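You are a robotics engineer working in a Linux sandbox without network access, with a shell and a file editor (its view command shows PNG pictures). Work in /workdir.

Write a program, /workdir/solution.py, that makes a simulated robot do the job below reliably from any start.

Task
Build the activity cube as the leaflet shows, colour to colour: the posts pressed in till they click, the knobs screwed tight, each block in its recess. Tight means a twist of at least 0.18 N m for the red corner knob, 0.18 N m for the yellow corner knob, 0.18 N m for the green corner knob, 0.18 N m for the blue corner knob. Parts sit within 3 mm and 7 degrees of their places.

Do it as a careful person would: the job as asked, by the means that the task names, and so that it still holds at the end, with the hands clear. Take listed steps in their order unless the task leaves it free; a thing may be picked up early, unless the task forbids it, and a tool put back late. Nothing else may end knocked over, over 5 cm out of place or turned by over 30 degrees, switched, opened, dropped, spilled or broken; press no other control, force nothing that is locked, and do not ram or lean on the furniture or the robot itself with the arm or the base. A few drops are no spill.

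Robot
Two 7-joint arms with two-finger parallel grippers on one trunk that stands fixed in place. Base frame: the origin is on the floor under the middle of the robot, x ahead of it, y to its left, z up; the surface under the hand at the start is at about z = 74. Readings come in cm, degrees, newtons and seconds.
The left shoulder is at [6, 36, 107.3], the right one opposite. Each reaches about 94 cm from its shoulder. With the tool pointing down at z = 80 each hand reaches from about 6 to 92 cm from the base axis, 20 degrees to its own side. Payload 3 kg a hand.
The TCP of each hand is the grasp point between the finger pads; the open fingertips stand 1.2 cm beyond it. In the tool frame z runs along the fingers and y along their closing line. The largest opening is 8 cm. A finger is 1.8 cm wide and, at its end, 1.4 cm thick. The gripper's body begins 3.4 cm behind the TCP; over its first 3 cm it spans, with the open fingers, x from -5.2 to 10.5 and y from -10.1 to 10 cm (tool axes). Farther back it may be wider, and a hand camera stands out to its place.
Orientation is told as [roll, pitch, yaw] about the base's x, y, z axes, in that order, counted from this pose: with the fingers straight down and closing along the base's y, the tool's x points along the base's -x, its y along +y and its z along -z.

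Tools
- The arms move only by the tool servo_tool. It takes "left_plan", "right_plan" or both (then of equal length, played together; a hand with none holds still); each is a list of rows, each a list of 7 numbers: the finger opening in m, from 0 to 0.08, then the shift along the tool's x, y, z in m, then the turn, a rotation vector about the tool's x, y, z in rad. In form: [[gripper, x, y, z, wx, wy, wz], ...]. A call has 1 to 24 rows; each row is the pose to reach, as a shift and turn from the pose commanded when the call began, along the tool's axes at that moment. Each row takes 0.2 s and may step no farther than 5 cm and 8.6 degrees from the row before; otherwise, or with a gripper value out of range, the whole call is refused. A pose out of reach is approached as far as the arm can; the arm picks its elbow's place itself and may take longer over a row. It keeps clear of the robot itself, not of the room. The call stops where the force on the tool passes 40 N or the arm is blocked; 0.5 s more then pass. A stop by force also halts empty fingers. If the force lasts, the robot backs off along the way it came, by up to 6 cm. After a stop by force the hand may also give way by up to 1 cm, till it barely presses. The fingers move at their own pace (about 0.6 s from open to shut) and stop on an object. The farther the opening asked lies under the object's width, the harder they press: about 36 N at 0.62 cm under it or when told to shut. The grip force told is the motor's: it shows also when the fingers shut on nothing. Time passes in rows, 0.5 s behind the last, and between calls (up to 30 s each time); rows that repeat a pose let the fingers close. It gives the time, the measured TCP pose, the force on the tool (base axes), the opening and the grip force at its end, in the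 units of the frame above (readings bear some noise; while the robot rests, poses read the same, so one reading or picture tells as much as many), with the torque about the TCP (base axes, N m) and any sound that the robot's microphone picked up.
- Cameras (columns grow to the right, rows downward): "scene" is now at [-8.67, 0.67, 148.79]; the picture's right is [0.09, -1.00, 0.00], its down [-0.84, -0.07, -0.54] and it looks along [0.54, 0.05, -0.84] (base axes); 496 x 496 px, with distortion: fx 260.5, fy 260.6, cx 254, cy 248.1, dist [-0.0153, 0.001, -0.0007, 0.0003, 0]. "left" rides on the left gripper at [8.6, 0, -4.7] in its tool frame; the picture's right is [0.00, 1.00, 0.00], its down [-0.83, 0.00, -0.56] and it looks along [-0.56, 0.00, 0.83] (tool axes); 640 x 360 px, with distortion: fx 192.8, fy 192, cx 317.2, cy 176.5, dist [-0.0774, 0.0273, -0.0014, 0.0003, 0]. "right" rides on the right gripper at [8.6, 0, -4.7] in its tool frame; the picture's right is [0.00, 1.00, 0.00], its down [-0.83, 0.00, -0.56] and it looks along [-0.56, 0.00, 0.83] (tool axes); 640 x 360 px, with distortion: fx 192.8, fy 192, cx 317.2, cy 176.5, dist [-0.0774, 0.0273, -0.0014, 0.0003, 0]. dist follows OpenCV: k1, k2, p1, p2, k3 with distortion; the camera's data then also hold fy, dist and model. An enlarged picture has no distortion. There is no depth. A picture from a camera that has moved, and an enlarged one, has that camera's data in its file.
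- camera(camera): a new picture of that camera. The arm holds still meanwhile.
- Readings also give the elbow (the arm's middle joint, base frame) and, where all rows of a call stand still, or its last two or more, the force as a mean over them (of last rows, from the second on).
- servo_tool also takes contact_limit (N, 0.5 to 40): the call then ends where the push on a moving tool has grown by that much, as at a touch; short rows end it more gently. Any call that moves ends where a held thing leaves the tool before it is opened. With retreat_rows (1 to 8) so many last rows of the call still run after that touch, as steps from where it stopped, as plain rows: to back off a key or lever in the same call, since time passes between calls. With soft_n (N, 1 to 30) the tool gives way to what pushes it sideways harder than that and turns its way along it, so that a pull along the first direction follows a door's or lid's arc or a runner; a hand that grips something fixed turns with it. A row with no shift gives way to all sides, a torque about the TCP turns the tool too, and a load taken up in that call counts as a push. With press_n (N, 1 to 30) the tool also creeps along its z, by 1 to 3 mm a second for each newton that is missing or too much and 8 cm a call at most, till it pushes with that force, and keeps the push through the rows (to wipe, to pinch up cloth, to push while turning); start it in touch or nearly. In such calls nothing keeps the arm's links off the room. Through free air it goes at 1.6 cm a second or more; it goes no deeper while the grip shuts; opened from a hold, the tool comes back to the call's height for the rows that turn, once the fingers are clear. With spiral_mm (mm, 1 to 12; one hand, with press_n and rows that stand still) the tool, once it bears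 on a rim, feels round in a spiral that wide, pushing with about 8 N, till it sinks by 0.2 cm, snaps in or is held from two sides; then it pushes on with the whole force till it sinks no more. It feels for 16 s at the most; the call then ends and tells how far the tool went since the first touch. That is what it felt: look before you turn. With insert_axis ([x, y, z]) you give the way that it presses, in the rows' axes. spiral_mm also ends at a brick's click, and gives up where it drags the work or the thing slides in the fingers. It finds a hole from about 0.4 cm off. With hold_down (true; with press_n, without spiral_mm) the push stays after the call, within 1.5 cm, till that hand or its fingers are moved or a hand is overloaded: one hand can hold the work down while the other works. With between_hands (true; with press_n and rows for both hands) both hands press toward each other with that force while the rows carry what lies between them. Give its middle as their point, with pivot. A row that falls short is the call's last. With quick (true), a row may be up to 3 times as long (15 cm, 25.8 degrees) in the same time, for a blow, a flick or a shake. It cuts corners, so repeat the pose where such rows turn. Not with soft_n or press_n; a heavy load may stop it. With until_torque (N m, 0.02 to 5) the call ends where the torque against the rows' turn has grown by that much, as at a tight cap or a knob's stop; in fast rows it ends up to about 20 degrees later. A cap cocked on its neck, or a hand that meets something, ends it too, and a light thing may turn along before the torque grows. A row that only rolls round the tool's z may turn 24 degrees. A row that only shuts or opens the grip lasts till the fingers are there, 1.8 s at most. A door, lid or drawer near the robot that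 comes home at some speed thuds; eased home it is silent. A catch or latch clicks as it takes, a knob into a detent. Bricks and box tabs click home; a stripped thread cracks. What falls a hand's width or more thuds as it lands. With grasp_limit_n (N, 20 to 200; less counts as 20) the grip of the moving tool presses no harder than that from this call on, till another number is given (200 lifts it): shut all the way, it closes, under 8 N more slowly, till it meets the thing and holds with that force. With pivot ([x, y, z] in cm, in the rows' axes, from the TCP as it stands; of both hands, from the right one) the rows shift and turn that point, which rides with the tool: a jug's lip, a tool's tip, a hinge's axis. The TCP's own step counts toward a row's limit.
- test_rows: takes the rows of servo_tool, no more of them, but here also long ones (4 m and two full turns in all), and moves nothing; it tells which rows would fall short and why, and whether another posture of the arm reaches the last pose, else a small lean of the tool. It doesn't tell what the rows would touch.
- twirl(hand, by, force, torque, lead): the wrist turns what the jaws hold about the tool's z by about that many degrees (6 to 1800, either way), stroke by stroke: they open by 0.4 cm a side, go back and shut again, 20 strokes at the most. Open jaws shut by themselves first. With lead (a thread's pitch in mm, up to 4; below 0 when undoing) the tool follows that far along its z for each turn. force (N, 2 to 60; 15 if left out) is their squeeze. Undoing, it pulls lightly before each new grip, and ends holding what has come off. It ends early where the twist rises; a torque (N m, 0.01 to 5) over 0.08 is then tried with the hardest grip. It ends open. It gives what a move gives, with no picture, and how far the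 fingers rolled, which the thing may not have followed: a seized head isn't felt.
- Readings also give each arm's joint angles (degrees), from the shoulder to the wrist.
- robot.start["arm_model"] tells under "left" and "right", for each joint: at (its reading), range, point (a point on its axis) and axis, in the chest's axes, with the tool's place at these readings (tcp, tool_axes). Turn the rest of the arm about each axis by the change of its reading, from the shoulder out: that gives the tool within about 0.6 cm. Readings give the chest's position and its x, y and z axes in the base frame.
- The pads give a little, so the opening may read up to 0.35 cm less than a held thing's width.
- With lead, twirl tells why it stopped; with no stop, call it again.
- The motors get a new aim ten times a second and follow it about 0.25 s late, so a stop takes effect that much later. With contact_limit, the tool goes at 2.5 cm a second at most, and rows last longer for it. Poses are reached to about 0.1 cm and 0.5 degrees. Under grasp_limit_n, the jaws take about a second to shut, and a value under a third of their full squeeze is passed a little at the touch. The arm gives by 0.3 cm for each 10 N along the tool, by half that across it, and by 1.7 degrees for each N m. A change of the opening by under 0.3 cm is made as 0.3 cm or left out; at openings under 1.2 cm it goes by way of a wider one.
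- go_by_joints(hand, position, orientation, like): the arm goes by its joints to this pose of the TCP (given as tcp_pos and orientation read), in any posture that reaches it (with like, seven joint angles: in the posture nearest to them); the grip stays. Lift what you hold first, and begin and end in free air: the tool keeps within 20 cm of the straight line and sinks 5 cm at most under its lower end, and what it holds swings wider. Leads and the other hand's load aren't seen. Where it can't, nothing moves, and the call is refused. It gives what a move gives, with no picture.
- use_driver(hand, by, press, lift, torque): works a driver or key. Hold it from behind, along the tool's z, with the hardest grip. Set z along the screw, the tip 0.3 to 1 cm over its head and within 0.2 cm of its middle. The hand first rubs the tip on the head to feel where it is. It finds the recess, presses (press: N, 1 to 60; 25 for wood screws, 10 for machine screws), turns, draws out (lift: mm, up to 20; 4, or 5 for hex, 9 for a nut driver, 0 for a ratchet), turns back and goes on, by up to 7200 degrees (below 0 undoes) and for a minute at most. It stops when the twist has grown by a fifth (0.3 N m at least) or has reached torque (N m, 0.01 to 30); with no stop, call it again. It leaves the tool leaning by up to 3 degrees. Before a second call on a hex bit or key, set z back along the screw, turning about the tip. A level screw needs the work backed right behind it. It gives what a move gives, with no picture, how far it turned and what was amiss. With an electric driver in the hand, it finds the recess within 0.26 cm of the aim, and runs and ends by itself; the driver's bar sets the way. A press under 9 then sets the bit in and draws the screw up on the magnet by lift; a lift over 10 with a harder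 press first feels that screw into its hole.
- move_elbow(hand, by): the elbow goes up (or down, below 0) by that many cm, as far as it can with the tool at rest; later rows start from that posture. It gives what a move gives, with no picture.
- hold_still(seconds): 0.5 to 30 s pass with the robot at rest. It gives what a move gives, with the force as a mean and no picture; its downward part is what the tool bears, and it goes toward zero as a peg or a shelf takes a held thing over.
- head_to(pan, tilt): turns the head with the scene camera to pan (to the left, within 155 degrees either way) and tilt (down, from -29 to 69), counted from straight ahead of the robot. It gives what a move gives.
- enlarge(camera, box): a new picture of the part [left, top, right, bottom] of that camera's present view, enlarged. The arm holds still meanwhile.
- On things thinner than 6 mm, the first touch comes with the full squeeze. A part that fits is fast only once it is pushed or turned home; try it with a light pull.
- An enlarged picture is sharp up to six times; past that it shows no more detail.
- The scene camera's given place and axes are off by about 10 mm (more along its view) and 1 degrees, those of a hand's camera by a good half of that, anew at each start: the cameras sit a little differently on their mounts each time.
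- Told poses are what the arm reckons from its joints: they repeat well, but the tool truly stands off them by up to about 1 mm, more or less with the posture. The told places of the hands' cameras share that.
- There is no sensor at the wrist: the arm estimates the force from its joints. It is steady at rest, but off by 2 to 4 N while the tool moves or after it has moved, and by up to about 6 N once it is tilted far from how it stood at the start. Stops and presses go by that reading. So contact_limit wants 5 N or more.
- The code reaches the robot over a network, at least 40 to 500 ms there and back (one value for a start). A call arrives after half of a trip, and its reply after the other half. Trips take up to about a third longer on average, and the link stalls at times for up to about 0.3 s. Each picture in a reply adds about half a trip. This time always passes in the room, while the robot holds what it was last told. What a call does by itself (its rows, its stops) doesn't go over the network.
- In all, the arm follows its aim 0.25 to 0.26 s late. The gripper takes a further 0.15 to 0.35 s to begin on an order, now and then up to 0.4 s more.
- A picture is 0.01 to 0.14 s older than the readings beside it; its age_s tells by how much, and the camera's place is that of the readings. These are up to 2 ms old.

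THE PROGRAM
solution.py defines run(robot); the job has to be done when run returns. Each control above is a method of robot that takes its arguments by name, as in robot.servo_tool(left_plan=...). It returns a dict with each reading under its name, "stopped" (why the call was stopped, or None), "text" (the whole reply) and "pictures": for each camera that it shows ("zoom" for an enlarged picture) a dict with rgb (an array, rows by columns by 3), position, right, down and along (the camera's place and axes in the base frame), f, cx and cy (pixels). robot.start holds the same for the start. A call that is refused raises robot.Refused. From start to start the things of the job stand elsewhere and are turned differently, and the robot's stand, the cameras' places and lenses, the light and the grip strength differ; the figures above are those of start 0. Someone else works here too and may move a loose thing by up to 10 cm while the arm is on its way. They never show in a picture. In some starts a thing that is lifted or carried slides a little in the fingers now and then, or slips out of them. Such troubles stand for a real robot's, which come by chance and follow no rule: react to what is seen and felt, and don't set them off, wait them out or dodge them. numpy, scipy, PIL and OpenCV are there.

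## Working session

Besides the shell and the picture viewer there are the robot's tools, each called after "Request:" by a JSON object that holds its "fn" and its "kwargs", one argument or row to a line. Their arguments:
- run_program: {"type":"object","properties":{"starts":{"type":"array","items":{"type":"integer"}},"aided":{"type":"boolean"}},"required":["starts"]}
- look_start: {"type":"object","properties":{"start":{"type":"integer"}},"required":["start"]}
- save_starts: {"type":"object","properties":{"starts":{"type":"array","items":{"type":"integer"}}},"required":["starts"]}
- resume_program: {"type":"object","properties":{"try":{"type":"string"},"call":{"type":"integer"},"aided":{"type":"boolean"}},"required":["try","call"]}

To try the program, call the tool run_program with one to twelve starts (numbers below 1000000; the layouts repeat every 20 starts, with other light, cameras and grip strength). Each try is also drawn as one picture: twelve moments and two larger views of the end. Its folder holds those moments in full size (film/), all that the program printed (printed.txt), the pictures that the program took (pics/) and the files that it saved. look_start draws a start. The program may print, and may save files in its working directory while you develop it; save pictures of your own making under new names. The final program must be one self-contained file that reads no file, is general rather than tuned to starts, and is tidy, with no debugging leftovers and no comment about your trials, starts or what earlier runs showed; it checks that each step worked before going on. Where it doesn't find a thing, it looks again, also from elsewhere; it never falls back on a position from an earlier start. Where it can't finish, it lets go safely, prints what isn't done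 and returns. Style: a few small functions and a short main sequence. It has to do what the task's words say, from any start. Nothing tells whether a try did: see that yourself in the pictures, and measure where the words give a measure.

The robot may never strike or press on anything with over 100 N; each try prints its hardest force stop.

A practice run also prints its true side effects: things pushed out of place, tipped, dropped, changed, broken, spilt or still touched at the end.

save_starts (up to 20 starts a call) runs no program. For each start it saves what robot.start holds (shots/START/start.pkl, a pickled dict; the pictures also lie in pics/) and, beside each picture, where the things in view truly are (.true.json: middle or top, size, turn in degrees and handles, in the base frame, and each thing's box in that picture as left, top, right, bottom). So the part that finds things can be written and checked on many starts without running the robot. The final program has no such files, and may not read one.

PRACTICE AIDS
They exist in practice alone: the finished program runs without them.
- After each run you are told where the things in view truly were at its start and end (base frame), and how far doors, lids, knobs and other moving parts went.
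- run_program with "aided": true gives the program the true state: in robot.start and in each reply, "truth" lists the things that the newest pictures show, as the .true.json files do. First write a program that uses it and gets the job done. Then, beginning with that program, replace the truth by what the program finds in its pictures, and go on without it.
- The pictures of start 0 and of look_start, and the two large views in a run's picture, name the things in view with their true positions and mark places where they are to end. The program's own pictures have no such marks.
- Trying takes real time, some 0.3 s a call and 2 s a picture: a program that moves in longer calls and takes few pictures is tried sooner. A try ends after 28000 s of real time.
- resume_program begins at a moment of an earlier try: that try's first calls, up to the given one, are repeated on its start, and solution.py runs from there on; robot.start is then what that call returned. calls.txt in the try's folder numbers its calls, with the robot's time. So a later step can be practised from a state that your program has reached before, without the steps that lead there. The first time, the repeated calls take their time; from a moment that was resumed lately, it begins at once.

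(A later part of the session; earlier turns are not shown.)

Request:
{"fn": "run_program", "kwargs": {
  "starts": [0],
  "aided": true
}}

```text
start 0: the program ran to its end; ended at 6 s after 10 calls; force stops 0; side effects: none; picture: runs/003_start0/film.png
truly, at the start (base frame, cm): cube base middle [44.6, 6.8, 75.0], turned -90.0 degrees; orange sun panel middle [46.9, -17.8, 78.6], turned -90.0 degrees; purple star panel middle [34.5, -17.8, 78.6], turned -90.0 degrees; teal raindrop panel middle [53.1, -17.8, 78.6], turned -90.0 degrees; pink heart panel middle [40.7, -17.8, 78.6], turned -90.0 degrees; cube lid middle [47.2, 33.3, 76.4], turned -92.0 degrees; red round block middle [33.2, 30.8, 75.9], turned -92.0 degrees; blue square block middle [33.5, 42.4, 75.9], turned -92.0 degrees; green triangle block middle [33.1, 37.1, 75.9], turned -62.0 degrees; yellow hexagon block middle [33.0, 25.0, 75.9], turned -92.0 degrees; red corner post middle [40.7, -28.3, 80.4], turned -90.0 degrees; red corner knob middle [46.9, -34.1, 75.4], turned -135.0 degrees; yellow corner post middle [53.1, -28.3, 80.4], turned -90.0 degrees; yellow corner knob middle [34.5, -34.1, 75.4], turned -135.0 degrees; green corner post middle [34.5, -28.3, 80.4], turned -90.0 degrees; green corner knob middle [53.1, -34.1, 75.4], turned -135.0 degrees
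truly, at the end (base frame, cm): cube base middle [44.6, 6.8, 75.0], turned -90.0 degrees; orange sun panel middle [46.9, -17.8, 78.6], turned -90.0 degrees; purple star panel middle [34.5, -17.8, 78.6], turned -90.0 degrees; teal raindrop panel middle [53.1, -17.8, 78.6], turned -90.0 degrees; pink heart panel middle [40.7, -17.8, 78.6], turned -90.0 degrees; cube lid middle [47.2, 33.3, 76.4], turned -92.0 degrees; red round block middle [33.2, 30.8, 75.9], turned -92.0 degrees; blue square block middle [33.5, 42.4, 75.9], turned -92.0 degrees; green triangle block middle [33.1, 37.1, 75.9], turned -62.0 degrees; yellow hexagon block middle [33.0, 25.0, 75.9], turned -92.0 degrees; red corner post middle [40.7, -28.3, 80.4], turned -90.0 degrees; red corner knob middle [46.9, -34.1, 75.4], turned -135.0 degrees; yellow corner post middle [53.1, -28.3, 80.4], turned -90.0 degrees; yellow corner knob middle [34.5, -34.1, 75.4], turned -135.0 degrees; green corner post middle [34.5, -28.3, 80.4], turned -90.0 degrees; green corner knob middle [53.1, -34.1, 75.4], turned -135.0 degrees
ight_tcp_pos: [44.99, -45.0, 105.01]
right_orientation: [0.3, -0.2, 0.1]
right_contact_force: [-1.1, 1.0, -1.7]
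right_torque: [-0.11, -0.2, -0.14]
right_width: 8.0
right_gripper_force: 0.0
right_joint angles: [-17.4, -24.6, 4.1, 147.2, 2.4, 57.3, -15.0]
right_elbow: [0.79, -33.71, 139.5]
chest position: [0.0, 0.01, 107.28]
chest axes: [[1.0, -0.0002, -0.0001], [0.0002, 1.0, 0.0], [0.0001, 0.0, 1.0]]
head pan, tilt: [5.0, 57.5]
taken
5.93 times; it has an f, cx and cy of its own {'position': array([ -8.67,   0.67, 148.79]), 'right': array([ 0.0865, -0.9963,  0.    ]), 'down': array([-0.8401, -0.0729, -0.5375]), 'along': array([ 0.5355,  0.0465, -0.8433]), 'f': 1545.6, 'cx': 322.6, 'cy': 882.0, 'age_s': 0.022} (496, 496, 3)
5.93 times; it has an f, cx and cy of its own {'position': array([ -8.67,   0.67, 148.79]), 'right': array([ 0.0865, -0.9962,  0.    ]), 'down': array([-0.8401, -0.073 , -0.5375]), 'along': array([ 0.5355,  0.0465, -0.8433]), 'f': 1544.1, 'cx': -5.3, 'cy': 881.6, 'age_s': 0.031} (496, 496, 3)
5.96 times; it has an f, cx and cy of its own {'position': array([ -8.67,   0.67, 148.79]), 'right': array([ 0.0865, -0.9962,  0.    ]), 'down': array([-0.8401, -0.073 , -0.5375]), 'along': array([ 0.5355,  0.0465, -0.8432]), 'f': 1551.9, 'cx': 322.7, 'cy': 645.5, 'age_s': 0.04} (496, 496, 3)
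5.96 times; it has an f, cx and cy of its own {'position': array([ -8.67,   0.67, 148.79]), 'right': array([ 0.0866, -0.9962,  0.    ]), 'down': array([-0.8401, -0.073 , -0.5375]), 'along': array([ 0.5355,  0.0465, -0.8432]), 'f': 1551.9, 'cx': -6.1, 'cy': 645.5, 'age_s': 0.039} (496, 496, 3)
5.94 times; it has an f, cx and cy of its own {'position': array([ -8.67,   0.67, 148.79]), 'right': array([ 0.0866, -0.9962,  0.    ]), 'down': array([-0.8401, -0.073 , -0.5375]), 'along': array([ 0.5355,  0.0465, -0.8432]), 'f': 1547.2, 'cx': 709.8, 'cy': 346.5, 'age_s': 0.049} (496, 496, 3)
5.97 times; it has an f, cx and cy of its own {'position': array([ -8.67,   0.67, 148.79]), 'right': array([ 0.0866, -0.9962,  0.    ]), 'down': array([-0.8401, -0.073 , -0.5375]), 'along': array([ 0.5355,  0.0465, -0.8432]), 'f': 1555.1, 'cx': 262.8, 'cy': 347.0, 'age_s': 0.048} (496, 496, 3)
5.47 times; it has an f, cx and cy of its own {'position': array([ -8.67,   0.67, 148.79]), 'right': array([ 0.0866, -0.9962,  0.    ]), 'down': array([-0.8401, -0.073 , -0.5375]), 'along': array([ 0.5355,  0.0465, -0.8432]), 'f': 1426.0, 'cx': -251.8, 'cy': 319.6, 'age_s': 0.047} (496, 496, 3)
```

```bash
cd /workdir; ls -R runs/003_start0; head -50 runs/003_start0/printed.txt; cat runs/003_start0/calls.txt; python3 -c "
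import cv2,glob,numpy as np
fs=sorted(glob.glob('runs/003_start0/pics/*zoom*.png'));print(fs)
ims=[cv2.imread(f) for f in fs]
cv2.imwrite('my/a.png',cv2.resize(np.vstack([np.hstack(ims[:2]),np.hstack(ims[2:4])]),None,fx=1.6,fy=1.6,interpolation=cv2.INTER_CUBIC))
cv2.imwrite('my/b.png',cv2.resize(np.hstack(ims[4:]),None,fx=1.3,fy=1.3,interpolation=cv2.INTER_CUBIC))
"
```

```text
runs/003_start0:
calls.txt
film
film.png
pics
printed.txt
solution.py

runs/003_start0/film:
00_0s.png
01_0s.png
02_0s.png
03_4s.png
04_4s.png
05_4s.png
06_4s.png
07_4s.png
08_4s.png
09_6s.png
10_6s.png
11_6s.png

runs/003_start0/pics:
000_left.json
000_left.png
000_right.json
000_right.png
000_scene.json
000_scene.png
003_scene.json
003_scene.png
004_zoom.json
004_zoom.png
005_zoom.json
005_zoom.png
006_zoom.json
006_zoom.png
007_zoom.json
007_zoom.png
008_zoom.json
008_zoom.png
009_zoom.json
009_zoom.png
010_zoom.json
010_zoom.png
dict_keys(['stopped', 'text', 'time_s', 'left_tcp_pos', 'left_orientation', 'left_contact_force', 'left_torque', 'left_width', 'left_gripper_force', 'left_joint angles', 'left_elbow', 'right_tcp_pos', 'right_orientation', 'right_contact_force', 'right_torque', 'right_width', 'right_gripper_force', 'right_joint angles', 'right_elbow', 'chest position', 'chest axes', 'head pan, tilt', 'truth', 'pictures', 'arm_model'])
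time_s: 2.1
left_tcp_pos: [44.93, 45.06, 105.0]
left_orientation: [0.0, 0.0, -0.1]
left_contact_force: [-0.5, 0.6, 0.6]
left_torque: [-0.08, -0.06, 0.01]
left_width: 8.0
left_gripper_force: 0.0
left_joint angles: [-17.6, -24.6, 4.3, 147.1, 2.1, 57.4, -14.9]
left_elbow: [0.8, 33.71, 139.5]
right_tcp_pos: [61.62, -29.28, 99.66]
right_orientation: [0.1, -0.1, 0.0]
right_contact_force: [-0.6, -0.2, -0.3]
right_torque: [0.02, -0.09, -0.09]
right_width: 8.0
right_gripper_force: 0.1
right_joint angles: [5.3, 6.9, 1.6, 121.5, -0.2, 51.6, 7.0]
right_elbow: [17.89, -34.69, 137.71]
chest position: [-0.01, 0.01, 107.28]
chest axes: [[1.0, 0.0002, 0.0], [-0.0002, 1.0, 0.0], [0.0, 0.0, 1.0]]
head pan, tilt: [5.0, 57.5]
time_s: 3.9
left_tcp_pos: [45.01, 44.99, 104.99]
left_orientation: [0.1, 0.1, -0.1]
left_contact_force: [0.2, 1.2, -0.4]
left_torque: [-0.17, -0.06, -0.05]
left_width: 8.0
left_gripper_force: 0.0
left_joint angles: [-17.6, -24.4, 4.4, 147.0, 2.1, 57.5, -14.8]
left_elbow: [0.89, 33.69, 139.51]
right_tcp_pos: [44.99, -45.0, 105.01]
right_orientation: [0.3, -0.2, 0.1]
right_contact_force: [-1.1, 1.0, -1.7]
right_torque: [-0.11, -0.2, -0.14]
right_width: 8.0
right_gripper_force: 0.0
right_joint angles: [-17.4, -24.6, 4.1, 147.2, 2.4, 57.3, -15.0]
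right_elbow: [0.79, -33.71, 139.5]
chest position: [0.0, 0.01, 107.28]
chest axes: [[1.0, -0.0002, -0.0001], [0.0002, 1.0, 0.0], [0.0001, 0.0, 1.0]]
head pan, tilt: [5.0, 57.5]
taken
5.93 times; it has an f, cx and cy of its own {'position': array([ -8.67,   0.67, 148.79]), 'right': array([ 0.0865, -0.9963,  0.    ]), 'down': array([-0.8401, -0.0729, -0.5375]), 'along': array([ 0.5355,  0.0465, -0.8433]), 'f': 1545.6, 'cx': 322.6, 'cy': 882.0, 'age_s': 0.022} (496, 496, 3)
5.93 times; it has an f, cx and cy of its own {'position': array([ -8.67,   0.67, 148.79]), 'right': array([ 0.0865, -0.9962,  0.    ]), 'down': array([-0.8401, -0.073 , -0.5375]), 'along': array([ 0.5355,  0.0465, -0.8433]), 'f': 1544.1, 'cx': -5.3, 'cy': 881.6, 'age_s': 0.031} (496, 496, 3)
5.96 times; it has an f, cx and cy of its own {'position': array([ -8.67,   0.67, 148.79]), 'right': array([ 0.0865, -0.9962,  0.    ]), 'down': array([-0.8401, -0.073 , -0.5375]), 'along': array([ 0.5355,  0.0465, -0.8432]), 'f': 1551.9, 'cx': 322.7, 'cy': 645.5, 'age_s': 0.04} (496, 496, 3)
5.96 times; it has an f, cx and cy of its own {'position': array([ -8.67,   0.67, 148.79]), 'right': array([ 0.0866, -0.9962,  0.    ]), 'down': array([-0.8401, -0.073 , -0.5375]), 'along': array([ 0.5355,  0.0465, -0.8432]), 'f': 1551.9, 'cx': -6.1, 'cy': 645.5, 'age_s': 0.039} (496, 496, 3)
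5.94 times; it has an f, cx and cy of its own {'position': array([ -8.67,   0.67, 148.79]), 'right': array([ 0.0866, -0.9962,  0.    ]), 'down': array([-0.8401, -0.073 , -0.5375]), 'along': array([ 0.5355,  0.0465, -0.8432]), 'f': 1547.2, 'cx': 709.8, 'cy': 346.5, 'age_s': 0.049} (496, 496, 3)
5.97 times; it has an f, cx and cy of its own {'position': array([ -8.67,   0.67, 148.79]), 'right': array([ 0.0866, -0.9962,  0.    ]), 'down': array([-0.8401, -0.073 , -0.5375]), 'along': array([ 0.5355,  0.0465, -0.8432]), 'f': 1555.1, 'cx': 262.8, 'cy': 347.0, 'age_s': 0.048} (496, 496, 3)
5.47 times; it has an f, cx and cy of its own {'position': array([ -8.67,   0.67, 148.79]), 'right': array([ 0.0866, -0.9962,  0.    ]), 'down': array([-0.8401, -0.073 , -0.5375]), 'along': array([ 0.5355,  0.0465, -0.8432]), 'f': 1426.0, 'cx': -251.8, 'cy': 319.6, 'age_s': 0.047} (496, 496, 3)
1 2.1 s go_by_joints
2 3.9 s go_by_joints
3 4.0 s camera
4 4.2 s enlarge
5 4.4 s enlarge
6 4.6 s enlarge
7 4.8 s enlarge
8 5.0 s enlarge
9 5.2 s enlarge
10 5.4 s enlarge
['runs/003_start0/pics/004_zoom.png', 'runs/003_start0/pics/005_zoom.png', 'runs/003_start0/pics/006_zoom.png', 'runs/003_start0/pics/007_zoom.png', 'runs/003_start0/pics/008_zoom.png', 'runs/003_start0/pics/009_zoom.png', 'runs/003_start0/pics/010_zoom.png']
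```

View /workdir/my/a.png

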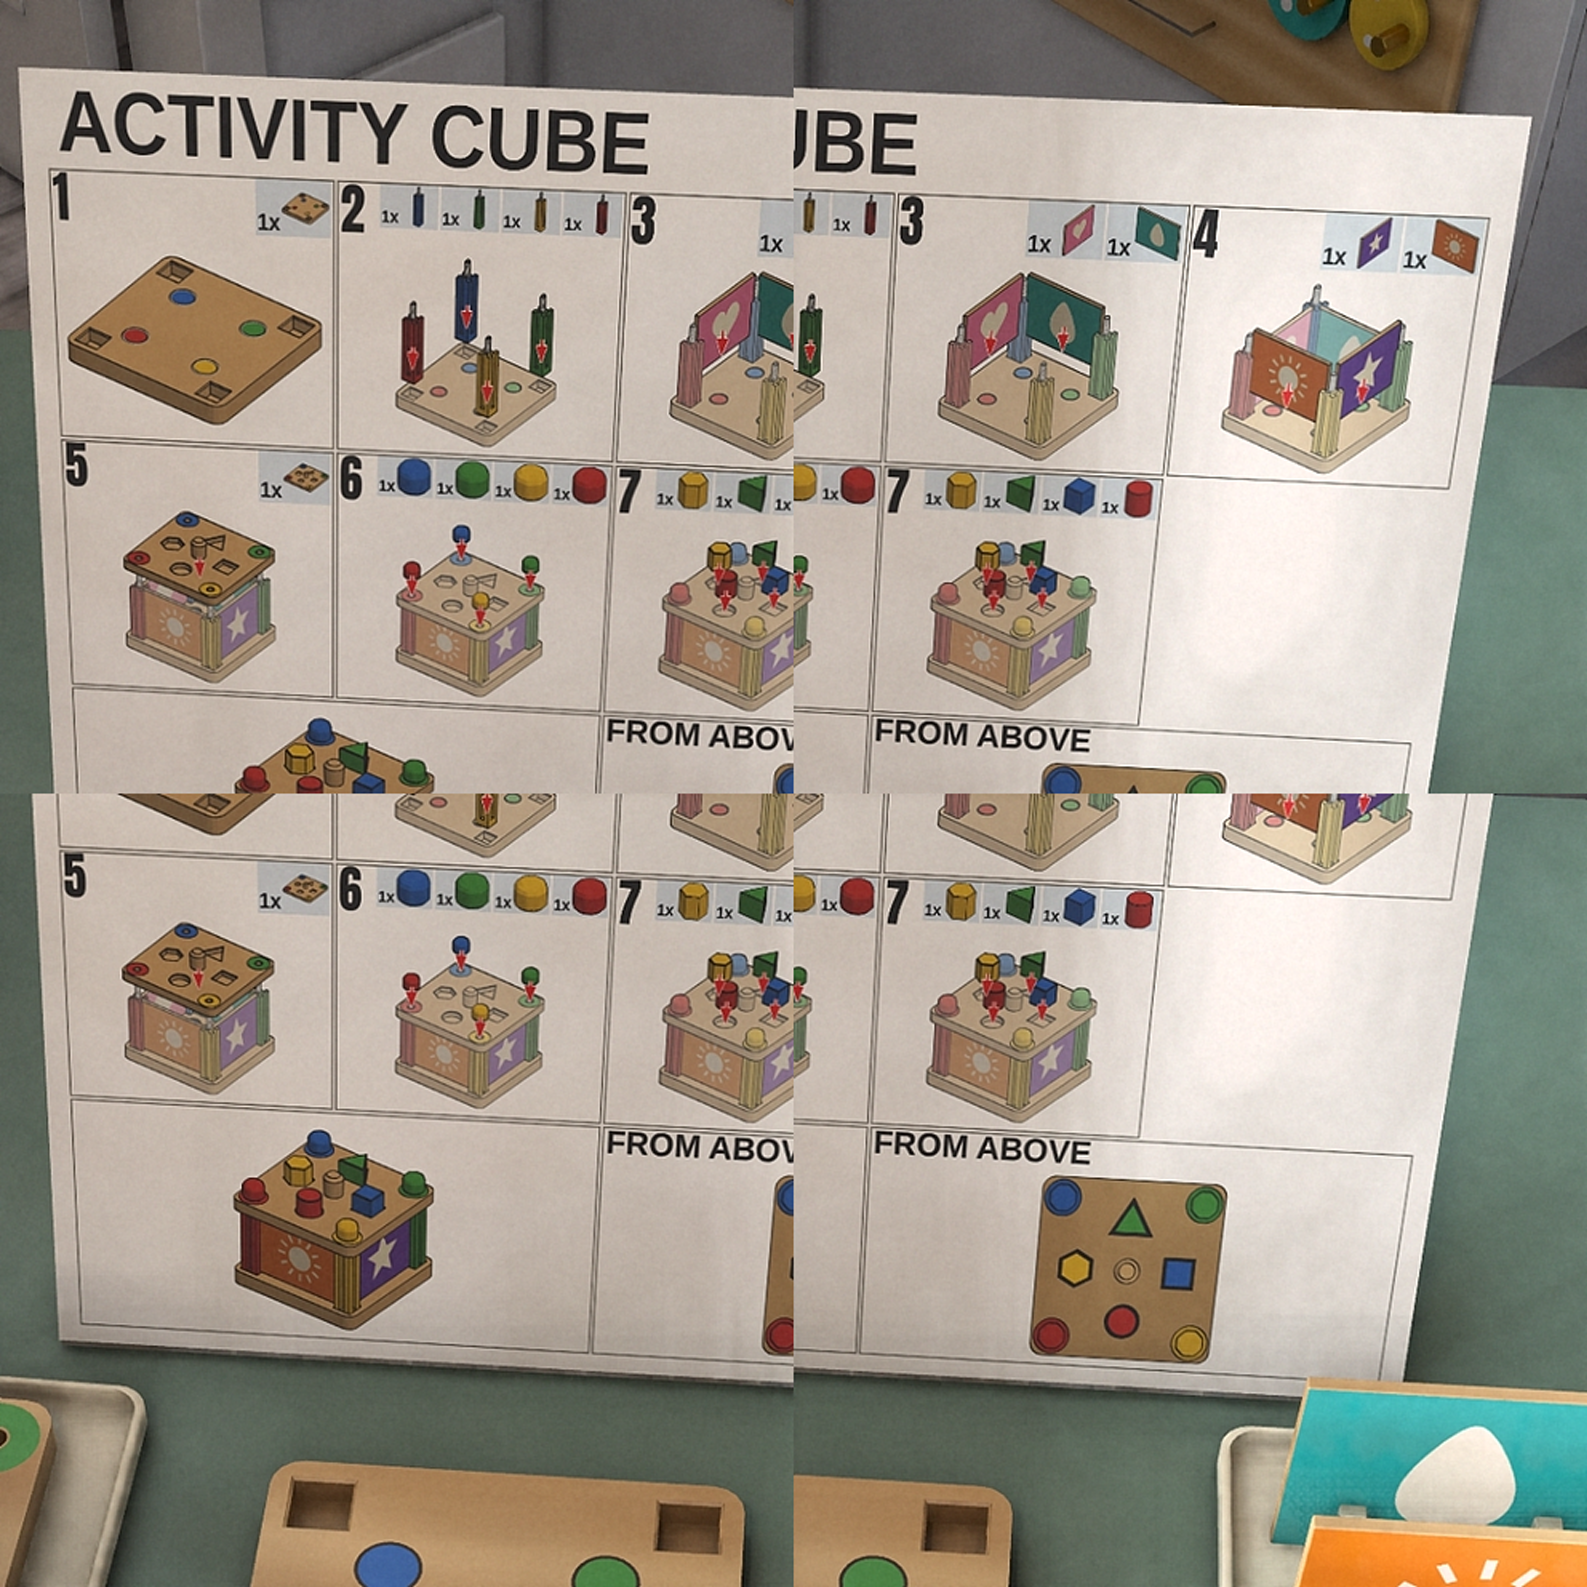

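View /workdir/my/b.png

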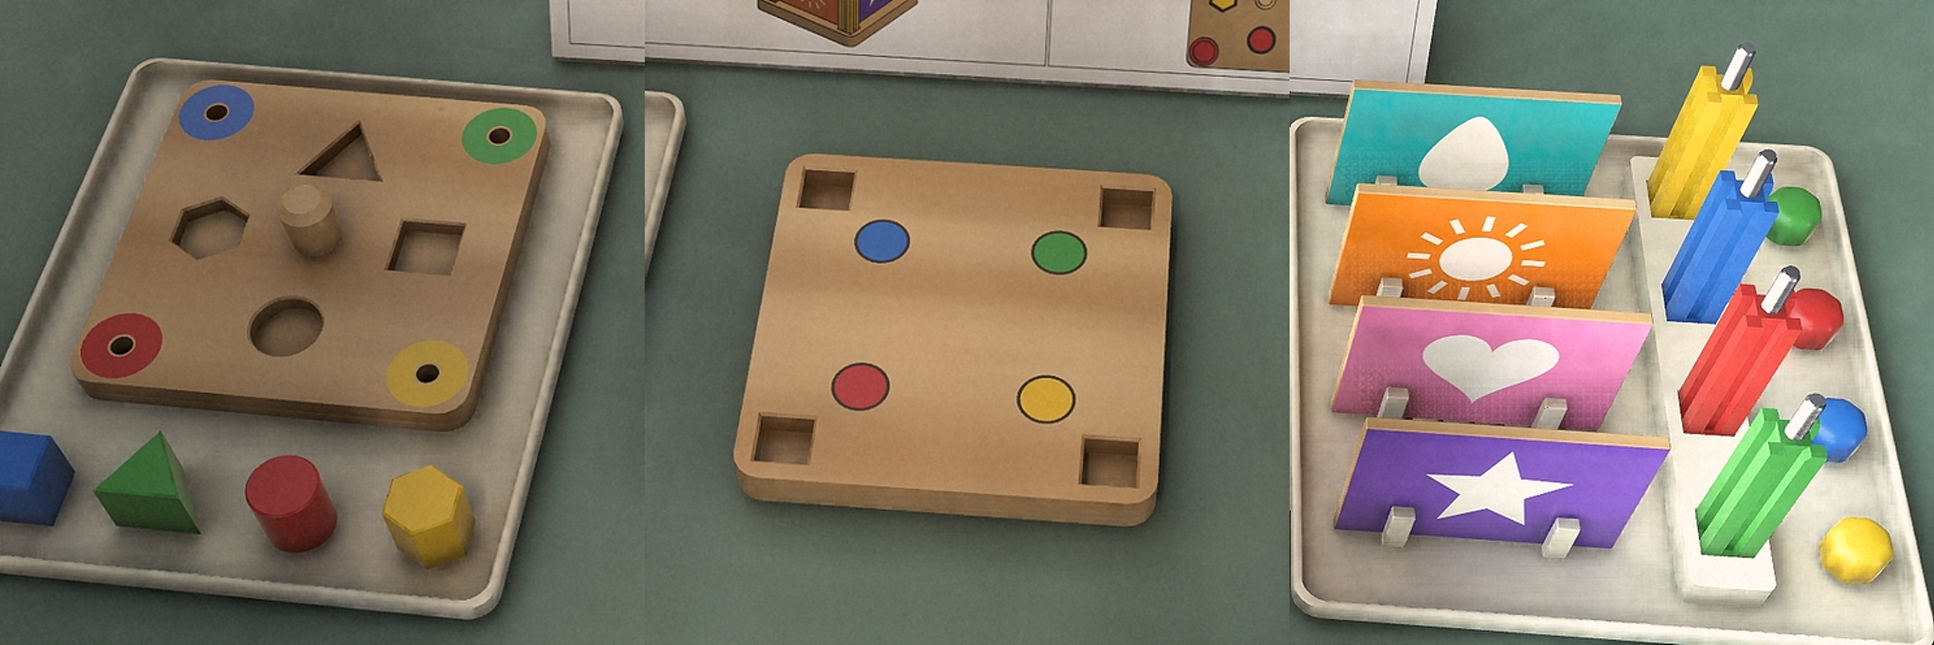

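View /workdir/runs/003_start0/film.png

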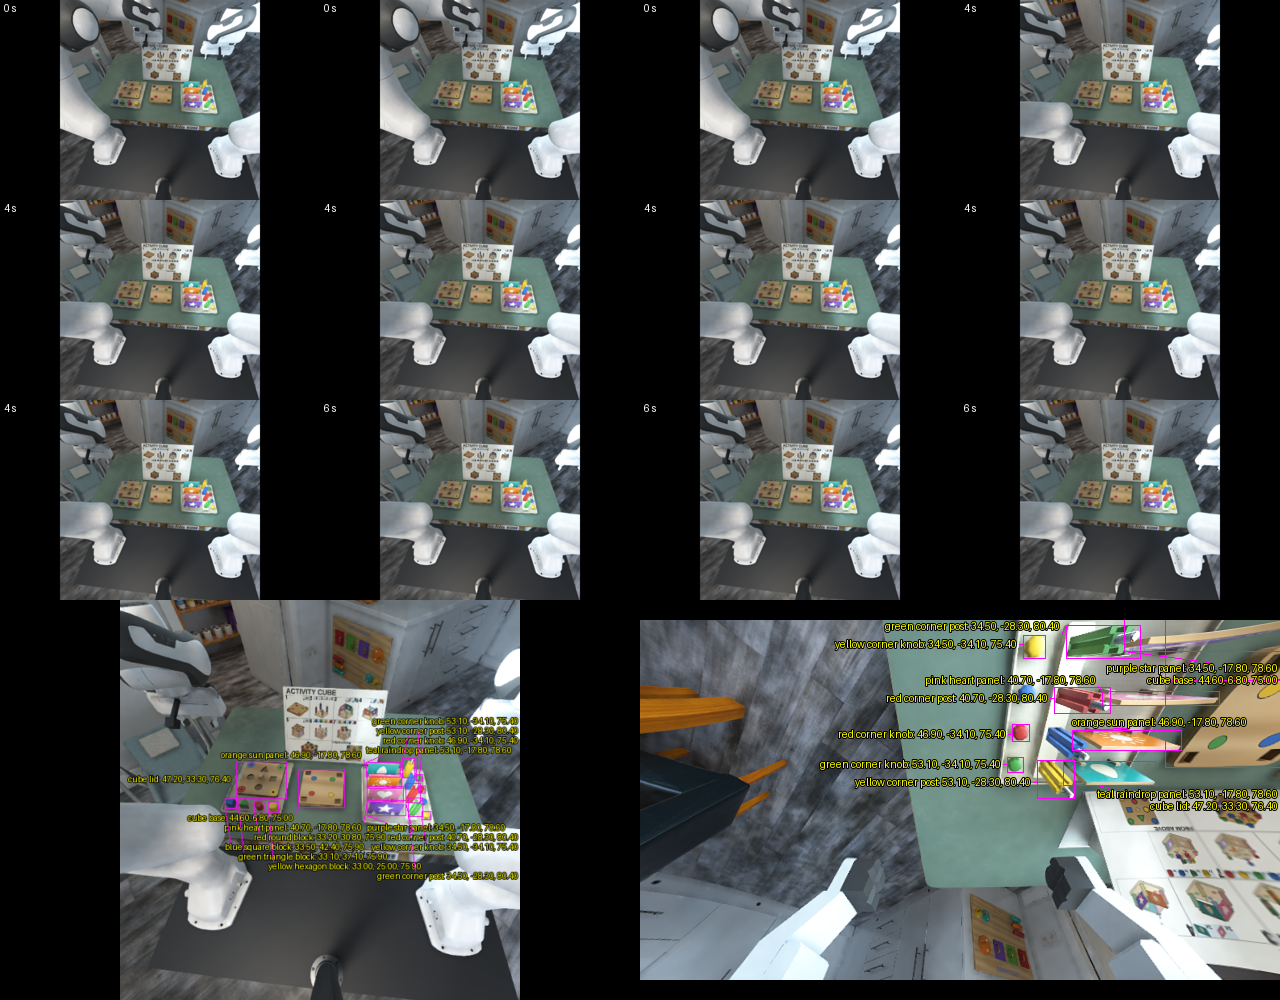

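```bash
cd /workdir
cat > lib0.py <<'E'
import numpy as np, cv2, pickle
from scipy.spatial.transform import Rotation as Rot
R0=np.diag([-1.,1,-1])
def ori(roll,pitch,yaw): return Rot.from_euler('xyz',[roll,pitch,yaw],degrees=True).as_matrix()@R0
class Bot:
    def __init__(s,robot):
        s.r=robot; s.last=robot.start; s.grip={'left':8.,'right':8.}; s.log=[]
    def call(s,name,**k):
        s.last=getattr(s.r,name)(**k); return s.last
    def pose(s,h):
        return np.array(s.last[h+'_tcp_pos'],float), ori(*s.last[h+'_orientation'])
    def move(s,h,p,R,grip=None,step=4.0,hold=0,**k):
        if grip is not None: s.grip[h]=grip
        while True:
            p0,Rc=s.pose(h)
            d=Rc.T@(np.array(p)-p0); w=Rot.from_matrix(Rc.T@R).as_rotvec()
            n=int(max(1,np.ceil(np.linalg.norm(d)/step),np.ceil(np.degrees(np.linalg.norm(w))/8.0)))
            rows=[[s.grip[h]/100,*(d*i/n/100),*(w*i/n)] for i in range(1,n+1)]
            rows+= [rows[-1]]*hold
            r=s.call('servo_tool',**{h+'_plan':[[float(x) for x in q] for q in rows[:24]]},**k)
            if len(rows)<=24 or r['stopped']: return r
    def show(s,h,tag=''):
        r=s.last
        print(tag,'t',r['time_s'],r[h+'_tcp_pos'],r[h+'_orientation'],'F',r[h+'_contact_force'],'T',r[h+'_torque'],'w',r[h+'_width'],r[h+'_gripper_force'],'stop',r['stopped'],list(r['pictures']), r['text'].split('head pan')[-1].split('\n')[1:])
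    def keep(s,tag):
        s.log.append((tag,s.last))
    def save(s,f): pickle.dump(s.log,open(f,'wb'))
def project(pic,P):
    Q=(np.atleast_2d(P)-pic['position'])@np.array([pic['right'],pic['down'],pic['along']]).T
    x,y=Q[:,0]/Q[:,2],Q[:,1]/Q[:,2]
    if 'dist' in pic:
        k1,k2,p1,p2,k3=pic['dist']; r2=x*x+y*y; g=1+k1*r2+k2*r2*r2+k3*r2**3
        x,y=x*g+2*p1*x*y+p2*(r2+2*x*x), y*g+p1*(r2+2*y*y)+2*p2*x*y
    return np.c_[pic['f']*x+pic['cx'],pic.get('fy',pic['f'])*y+pic['cy']]
def zoom(b,h,wide,P,z):
    c=project(wide,P)[0]; w,hh=640/z/2,360/z/2
    c=np.clip(c,[w,hh],[640-w,360-hh])
    return b.call('enlarge',camera=h,box=[int(c[0]-w),int(c[1]-hh),int(c[0]+w),int(c[1]+hh)])
E
cat > solution.py <<'E'
import sys; sys.path.insert(0,'/workdir')
import time
from lib0 import *
def run(robot):
    b=Bot(robot)
    def view(h,p,o,tag,zs=(),grip=None):
        t=time.time()
        b.move(h,p,ori(*o),grip=grip); b.show(h,tag); b.move(h,p,ori(*o)); b.show(h,tag)
        print('real',time.time()-t); t=time.time()
        w=b.call('camera',camera=h); b.keep(tag); w=w['pictures'][h]
        print('real',time.time()-t); t=time.time()
        for P,z in zs:
            zoom(b,h,w,P,z); b.keep(tag+'_z')
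        print('real',time.time()-t); t=time.time()
    b.move('left',[47,40,104],ori(0,0,0)); print(b.last['text'])
    view('right',[45,-28.3,100],[0,0,0],'posts',[([40.7,-28.3,84],6),([46.9,-34.1,75.4],6),([40.7,-28.3,76],6)])
    view('right',[34.5,-28.3,91],[0,0,0],'post_g',[([34.5,-28.3,84],4),([34.5,-28.3,78],4)])
    view('right',[34.5,-28.3,98],[0,0,0],'up')
    view('right',[46.9,-30,98],[0,0,90],'posts90',[([46.9,-28.3,84],5),([46.9,-17.8,82],3),([46.9,-34.1,75.4],6)])
    view('right',[45,6.8,98],[0,0,0],'base',[([44.6,6.8,76],2),([38,0.2,76],6),([51.2,13.4,76],6)])
    view('right',[45,-28.3,100],[0,0,0],'back')
    view('left',[47.2,33.3,95],[0,0,0],'lid',[([47.2,33.3,76],2),([47.2,33.3,77],6)])
    view('left',[37,34,88],[0,0,0],'blocks',[([33.1,37.1,76],5),([33,25,76],5),([33.5,42.4,76],5),([33.2,30.8,76],5)])
    b.save('/workdir/my/e1.pkl')
E
```

```text
(no output)
```

Request:
{"fn": "run_program", "kwargs": {
  "starts": [0]
}}

```text
start 0: the program crashed; ended at 6 s after 7 calls; force stops 0; side effects: none; picture: runs/004_start0/film.png
truly, at the start (base frame, cm): cube base middle [44.6, 6.8, 75.0], turned -90.0 degrees; orange sun panel middle [46.9, -17.8, 78.6], turned -90.0 degrees; purple star panel middle [34.5, -17.8, 78.6], turned -90.0 degrees; teal raindrop panel middle [53.1, -17.8, 78.6], turned -90.0 degrees; pink heart panel middle [40.7, -17.8, 78.6], turned -90.0 degrees; cube lid middle [47.2, 33.3, 76.4], turned -92.0 degrees; red round block middle [33.2, 30.8, 75.9], turned -92.0 degrees; blue square block middle [33.5, 42.4, 75.9], turned -92.0 degrees; green triangle block middle [33.1, 37.1, 75.9], turned -62.0 degrees; yellow hexagon block middle [33.0, 25.0, 75.9], turned -92.0 degrees; red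 corner post middle [40.7, -28.3, 80.4], turned -90.0 degrees; red corner knob middle [46.9, -34.1, 75.4], turned -135.0 degrees; yellow corner post middle [53.1, -28.3, 80.4], turned -90.0 degrees; yellow corner knob middle [34.5, -34.1, 75.4], turned -135.0 degrees; green corner post middle [34.5, -28.3, 80.4], turned -90.0 degrees; green corner knob middle [53.1, -34.1, 75.4], turned -135.0 degrees
truly, at the end (base frame, cm): cube base middle [44.6, 6.8, 75.0], turned -90.0 degrees; orange sun panel middle [46.9, -17.8, 78.6], turned -90.0 degrees; purple star panel middle [34.5, -17.8, 78.6], turned -90.0 degrees; teal raindrop panel middle [53.1, -17.8, 78.6], turned -90.0 degrees; pink heart panel middle [40.7, -17.8, 78.6], turned -90.0 degrees; cube lid middle [47.2, 33.3, 76.4], turned -92.0 degrees; red round block middle [33.2, 30.8, 75.9], turned -92.0 degrees; blue square block middle [33.5, 42.4, 75.9], turned -92.0 degrees; green triangle block middle [33.1, 37.1, 75.9], turned -62.0 degrees; yellow hexagon block middle [33.0, 25.0, 75.9], turned -92.0 degrees; red corner post middle [40.7, -28.3, 80.4], turned -90.0 degrees; red corner knob middle [46.9, -34.1, 75.4], turned -135.0 degrees; yellow corner post middle [53.1, -28.3, 80.4], turned -90.0 degrees; yellow corner knob middle [34.5, -34.1, 75.4], turned -135.0 degrees; green corner post middle [34.5, -28.3, 80.4], turned -90.0 degrees; green corner knob middle [53.1, -34.1, 75.4], turned -135.0 degrees
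time_s: 2.2
left_tcp_pos: [46.99, 40.03, 103.99]
left_orientation: [-0.2, -0.2, 0.0]
left_contact_force: [-0.1, 0.7, -0.2]
left_torque: [-0.13, -0.08, 0.01]
left_width: 8.0
left_gripper_force: 0.0
left_joint angles: [-0.2, -21.7, -5.3, 146.2, -2.2, 55.2, -3.9]
left_elbow: [1.9, 36.8, 139.71]
right_tcp_pos: [61.64, -29.32, 99.65]
right_orientation: [0.1, 0.0, 0.0]
right_contact_force: [-0.6, 0.2, -0.5]
right_torque: [-0.06, -0.11, -0.09]
right_width: 8.0
right_gripper_force: 0.0
right_joint angles: [5.3, 6.9, 1.6, 121.5, -0.2, 51.6, 7.0]
right_elbow: [17.89, -34.69, 137.71]
left joints allow a turn about the tool's z of: [250.0, -130.0]
chest position: [0.02, 0.01, 107.28]
chest axes: [[1.0, 0.0001, -0.0002], [-0.0001, 1.0, 0.0], [0.0002, 0.0, 1.0]]
head pan, tilt: [5.0, 57.5]
posts t 3.9 [44.96, -28.27, 99.92] [0.0, -0.3, 0.0] F [-1.2, 1.4, -1.7] T [-0.18, -0.2, -0.08] w 8.0 0.1 stop None [] []
posts t 4.7 [45.0, -28.36, 100.07] [0.0, -0.1, 0.0] F [-1.3, 1.3, -1.5] T [-0.08, -0.2, -0.08] w 8.0 0.0 stop None [] []
real 1.1118483543395996
real 0.5364744663238525
real 1.356919288635254
Traceback (most recent call last):
  File "solution.py", line 17, in run
    view('right',[34.5,-28.3,91],[0,0,0],'post_g',[([34.5,-28.3,84],4),([34.5,-28.3,78],4)])
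    ~~~~^^^^^^^^^^^^^^^^^^^^^^^^^^^^^^^^^^^^^^^^^^^^^^^^^^^^^^^^^^^^^^^^^^^^^^^^^^^^^^^^^^^^
  File "solution.py", line 8, in view
    b.move(h,p,ori(*o),grip=grip); b.show(h,tag); b.move(h,p,ori(*o)); b.show(h,tag)
    ~~~~~~^^^^^^^^^^^^^^^^^^^^^^^
  File "/workdir/lib0.py", line 15, in move
    p0,Rc=s.pose(h)
          ~~~~~~^^^
  File "/workdir/lib0.py", line 11, in pose
    return np.array(s.last[h+'_tcp_pos'],float), ori(*s.last[h+'_orientation'])
                    ~~~~~~^^^^^^^^^^^^^^
KeyError: 'right_tcp_pos'
```

```bash
cd /workdir; python3 - <<'E'
s=open('lib0.py').read()
s=s.replace("s.last=getattr(s.r,name)(**k); return s.last","r=getattr(s.r,name)(**k); s.reply=r\n        if 'left_tcp_pos' in r: s.last=r\n        return r")
s=s.replace("s.log.append((tag,s.last))","s.log.append((tag,s.reply))")
s=s.replace("r['text'].split('head pan')[-1].split('\\n')[1:])","r['text'].split('head pan')[-1].split('\\n')[1:])")
open('lib0.py','w').write(s)
s=open('solution.py').read()
s=s.replace("b.move(h,p,ori(*o),grip=grip); b.show(h,tag); b.move(h,p,ori(*o)); b.show(h,tag)","b.move(h,p,ori(*o),grip=grip); b.show(h,tag); b.call('hold_still',seconds=0.5); b.show(h,tag); b.call('hold_still',seconds=1.5); b.show(h,tag)")
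s=s.replace("        print('real',time.time()-t); t=time.time()\n","").replace("; print(b.last['text'])","")
open('solution.py','w').write(s)
E
```

```text
(no output)
```

Request:
{"fn": "run_program", "kwargs": {
  "starts": [0],
  "aided": true
}}

```text
start 0: the program ran to its end; ended at 49 s after 50 calls; force stops 0; side effects: none; picture: runs/005_start0/film.png
truly, at the start (base frame, cm): cube base middle [44.6, 6.8, 75.0], turned -90.0 degrees; orange sun panel middle [46.9, -17.8, 78.6], turned -90.0 degrees; purple star panel middle [34.5, -17.8, 78.6], turned -90.0 degrees; teal raindrop panel middle [53.1, -17.8, 78.6], turned -90.0 degrees; pink heart panel middle [40.7, -17.8, 78.6], turned -90.0 degrees; cube lid middle [47.2, 33.3, 76.4], turned -92.0 degrees; red round block middle [33.2, 30.8, 75.9], turned -92.0 degrees; blue square block middle [33.5, 42.4, 75.9], turned -92.0 degrees; green triangle block middle [33.1, 37.1, 75.9], turned -62.0 degrees; yellow hexagon block middle [33.0, 25.0, 75.9], turned -92.0 degrees; red corner post middle [40.7, -28.3, 80.4], turned -90.0 degrees; red corner knob middle [46.9, -34.1, 75.4], turned -135.0 degrees; yellow corner post middle [53.1, -28.3, 80.4], turned -90.0 degrees; yellow corner knob middle [34.5, -34.1, 75.4], turned -135.0 degrees; green corner post middle [34.5, -28.3, 80.4], turned -90.0 degrees; green corner knob middle [53.1, -34.1, 75.4], turned -135.0 degrees
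truly, at the end (base frame, cm): cube base middle [44.6, 6.8, 75.0], turned -90.0 degrees; orange sun panel middle [46.9, -17.8, 78.6], turned -90.0 degrees; purple star panel middle [34.5, -17.8, 78.6], turned -90.0 degrees; teal raindrop panel middle [53.1, -17.8, 78.6], turned -90.0 degrees; pink heart panel middle [40.7, -17.8, 78.6], turned -90.0 degrees; cube lid middle [47.2, 33.3, 76.4], turned -92.0 degrees; red round block middle [33.2, 30.8, 75.9], turned -92.0 degrees; blue square block middle [33.5, 42.4, 75.9], turned -92.0 degrees; green triangle block middle [33.1, 37.1, 75.9], turned -62.0 degrees; yellow hexagon block middle [33.0, 25.0, 75.9], turned -92.0 degrees; red corner post middle [40.7, -28.3, 80.4], turned -90.0 degrees; red corner knob middle [46.9, -34.1, 75.4], turned -135.0 degrees; yellow corner post middle [53.1, -28.3, 80.4], turned -90.0 degrees; yellow corner knob middle [34.5, -34.1, 75.4], turned -135.0 degrees; green corner post middle [34.5, -28.3, 80.4], turned -90.0 degrees; green corner knob middle [53.1, -34.1, 75.4], turned -135.0 degrees
 91.0] [0.1, -0.1, 0.0] F [0.8, 0.1, -0.9] T [0.04, -0.06, -0.06] w 8.0 0.0 stop None [] []
post_g t 10.9 [34.49, -28.27, 90.98] [0.0, -0.1, 0.0] F [0.5, 0.1, -1.2] T [-0.01, -0.1, -0.01] w 8.0 0.1 stop None [] []
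post_g t 13.1 [34.49, -28.27, 90.98] [0.0, -0.1, 0.0] F [0.7, 0.2, -1.2] T [-0.02, -0.09, -0.01] w 8.0 0.1 stop None [] []
up t 14.7 [34.52, -28.31, 98.03] [0.1, -0.2, 0.0] F [-1.8, 0.0, -2.2] T [0.16, -0.21, -0.06] w 8.0 0.0 stop None [] []
up t 15.8 [34.5, -28.31, 97.99] [0.0, -0.1, 0.0] F [-1.6, -0.1, -2.1] T [0.15, -0.2, -0.05] w 8.0 0.1 stop None [] []
up t 18.0 [34.5, -28.31, 97.99] [0.0, -0.1, 0.0] F [-1.6, -0.1, -2.1] T [0.15, -0.19, -0.04] w 8.0 0.2 stop None [] []
posts90 t 21.2 [46.96, -30.06, 97.99] [0.2, 0.2, 90.1] F [-1.8, 0.8, -1.8] T [-0.21, -0.31, -0.01] w 8.0 0.0 stop None [] []
posts90 t 22.4 [46.95, -30.05, 97.99] [0.2, 0.2, 89.9] F [-1.4, 1.0, -1.6] T [-0.23, -0.25, 0.01] w 8.0 0.1 stop None [] []
posts90 t 24.5 [46.95, -30.05, 97.99] [0.2, 0.2, 89.9] F [-1.4, 0.9, -1.7] T [-0.23, -0.24, 0.0] w 8.0 0.0 stop None [] []
base t 28.4 [44.94, 6.84, 98.08] [-0.1, -0.1, -0.3] F [-1.9, -0.3, -1.4] T [-0.04, -0.27, -0.14] w 8.0 0.0 stop None [] []
base t 29.5 [44.96, 6.83, 98.09] [0.1, -0.1, -0.1] F [-1.6, -0.3, -1.5] T [-0.11, -0.16, -0.13] w 8.0 0.2 stop None [] []
base t 31.6 [44.96, 6.83, 98.09] [0.1, -0.1, -0.1] F [-1.6, -0.2, -1.5] T [-0.11, -0.17, -0.15] w 8.0 0.0 stop None [] []
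back t 34.9 [45.06, -28.33, 99.99] [0.1, 0.2, 0.1] F [-0.9, 1.2, 0.1] T [-0.16, -0.12, 0.03] w 8.0 0.0 stop None [] []
back t 36.0 [45.07, -28.31, 99.98] [0.0, 0.2, 0.1] F [-0.5, 1.1, 0.1] T [-0.14, -0.04, -0.02] w 8.0 0.1 stop None [] []
back t 38.1 [45.07, -28.31, 99.98] [0.0, 0.2, 0.1] F [-0.4, 1.1, 0.1] T [-0.12, -0.04, -0.03] w 8.0 0.0 stop None [] []
lid t 39.6 [47.14, 33.31, 95.02] [0.1, 0.0, 0.0] F [-0.9, 1.1, -0.5] T [-0.37, -0.15, 0.06] w 8.0 0.1 stop None [] []
lid t 40.7 [47.16, 33.3, 95.0] [0.0, 0.0, 0.0] F [-1.4, 0.5, -0.7] T [-0.29, -0.17, 0.08] w 8.0 0.0 stop None [] []
lid t 42.9 [47.16, 33.31, 95.0] [0.0, 0.0, 0.0] F [-1.3, 0.4, -0.6] T [-0.28, -0.15, 0.08] w 8.0 0.1 stop None [] []
blocks t 44.9 [37.04, 33.93, 87.96] [0.0, -0.1, 0.0] F [-0.1, 0.0, 0.0] T [0.0, -0.07, 0.05] w 8.0 0.1 stop None [] []
blocks t 46.1 [37.08, 33.93, 87.98] [0.0, 0.0, 0.0] F [-0.1, 0.2, 0.3] T [-0.02, -0.04, 0.0] w 8.0 0.1 stop None [] []
blocks t 48.2 [37.08, 33.93, 87.98] [0.0, 0.0, 0.0] F [-0.3, 0.3, 0.0] T [-0.02, -0.05, 0.01] w 8.0 0.1 stop None [] []
```

```bash
cd /workdir; cat > mont.py <<'E'
import cv2,numpy as np,pickle,sys
def mont(ims,cols,f,labels=None,scale=1):
    H=max(i.shape[0] for i in ims); W=max(i.shape[1] for i in ims)
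    rows=-(-len(ims)//cols); g=np.zeros((rows*H,cols*W,3),np.uint8)
    for k,i in enumerate(ims):
        i=np.ascontiguousarray(i).copy()
        if labels: cv2.putText(i,str(labels[k]),(4,16),0,0.5,(255,255,0),1,cv2.LINE_AA)
        g[k//cols*H:k//cols*H+i.shape[0],k%cols*W:k%cols*W+i.shape[1]]=i
    if scale!=1: g=cv2.resize(g,None,fx=scale,fy=scale,interpolation=cv2.INTER_AREA if scale<1 else cv2.INTER_CUBIC)
    cv2.imwrite(f,g[...,::-1])
E
python3 -c "
from mont import *
L=pickle.load(open('my/e1.pkl','rb'))
ims=[list(r['pictures'].values())[0]['rgb'] for t,r in L]; lab=[f'{k} {t}' for k,(t,r) in enumerate(L)]
mont(ims[:12],3,'my/a.png',lab[:12]); mont(ims[12:16]+ims[17:],3,'my/b.png',lab[12:16]+lab[17:])
print(L[1][1].keys()); print(L[0][1]['truth'][:2])
"
```

```text
dict_keys(['stopped', 'text', '5.70 times; it has an f, cx and cy of its own', 'truth', 'pictures'])
[{'name': 'cube base', 'centre': [44.6, 6.8, 75.0], 'size': [17.6, 17.6, 2.0], 'yaw': -90.0, 'tilt': 0, 'foot_top_z': [74.0, 76.0]}, {'name': 'orange sun panel', 'centre': [46.9, -17.8, 78.6], 'size': [12.2, 0.6, 8.4], 'yaw': -90.0, 'tilt': 0, 'foot_top_z': [74.4, 82.8]}]
```

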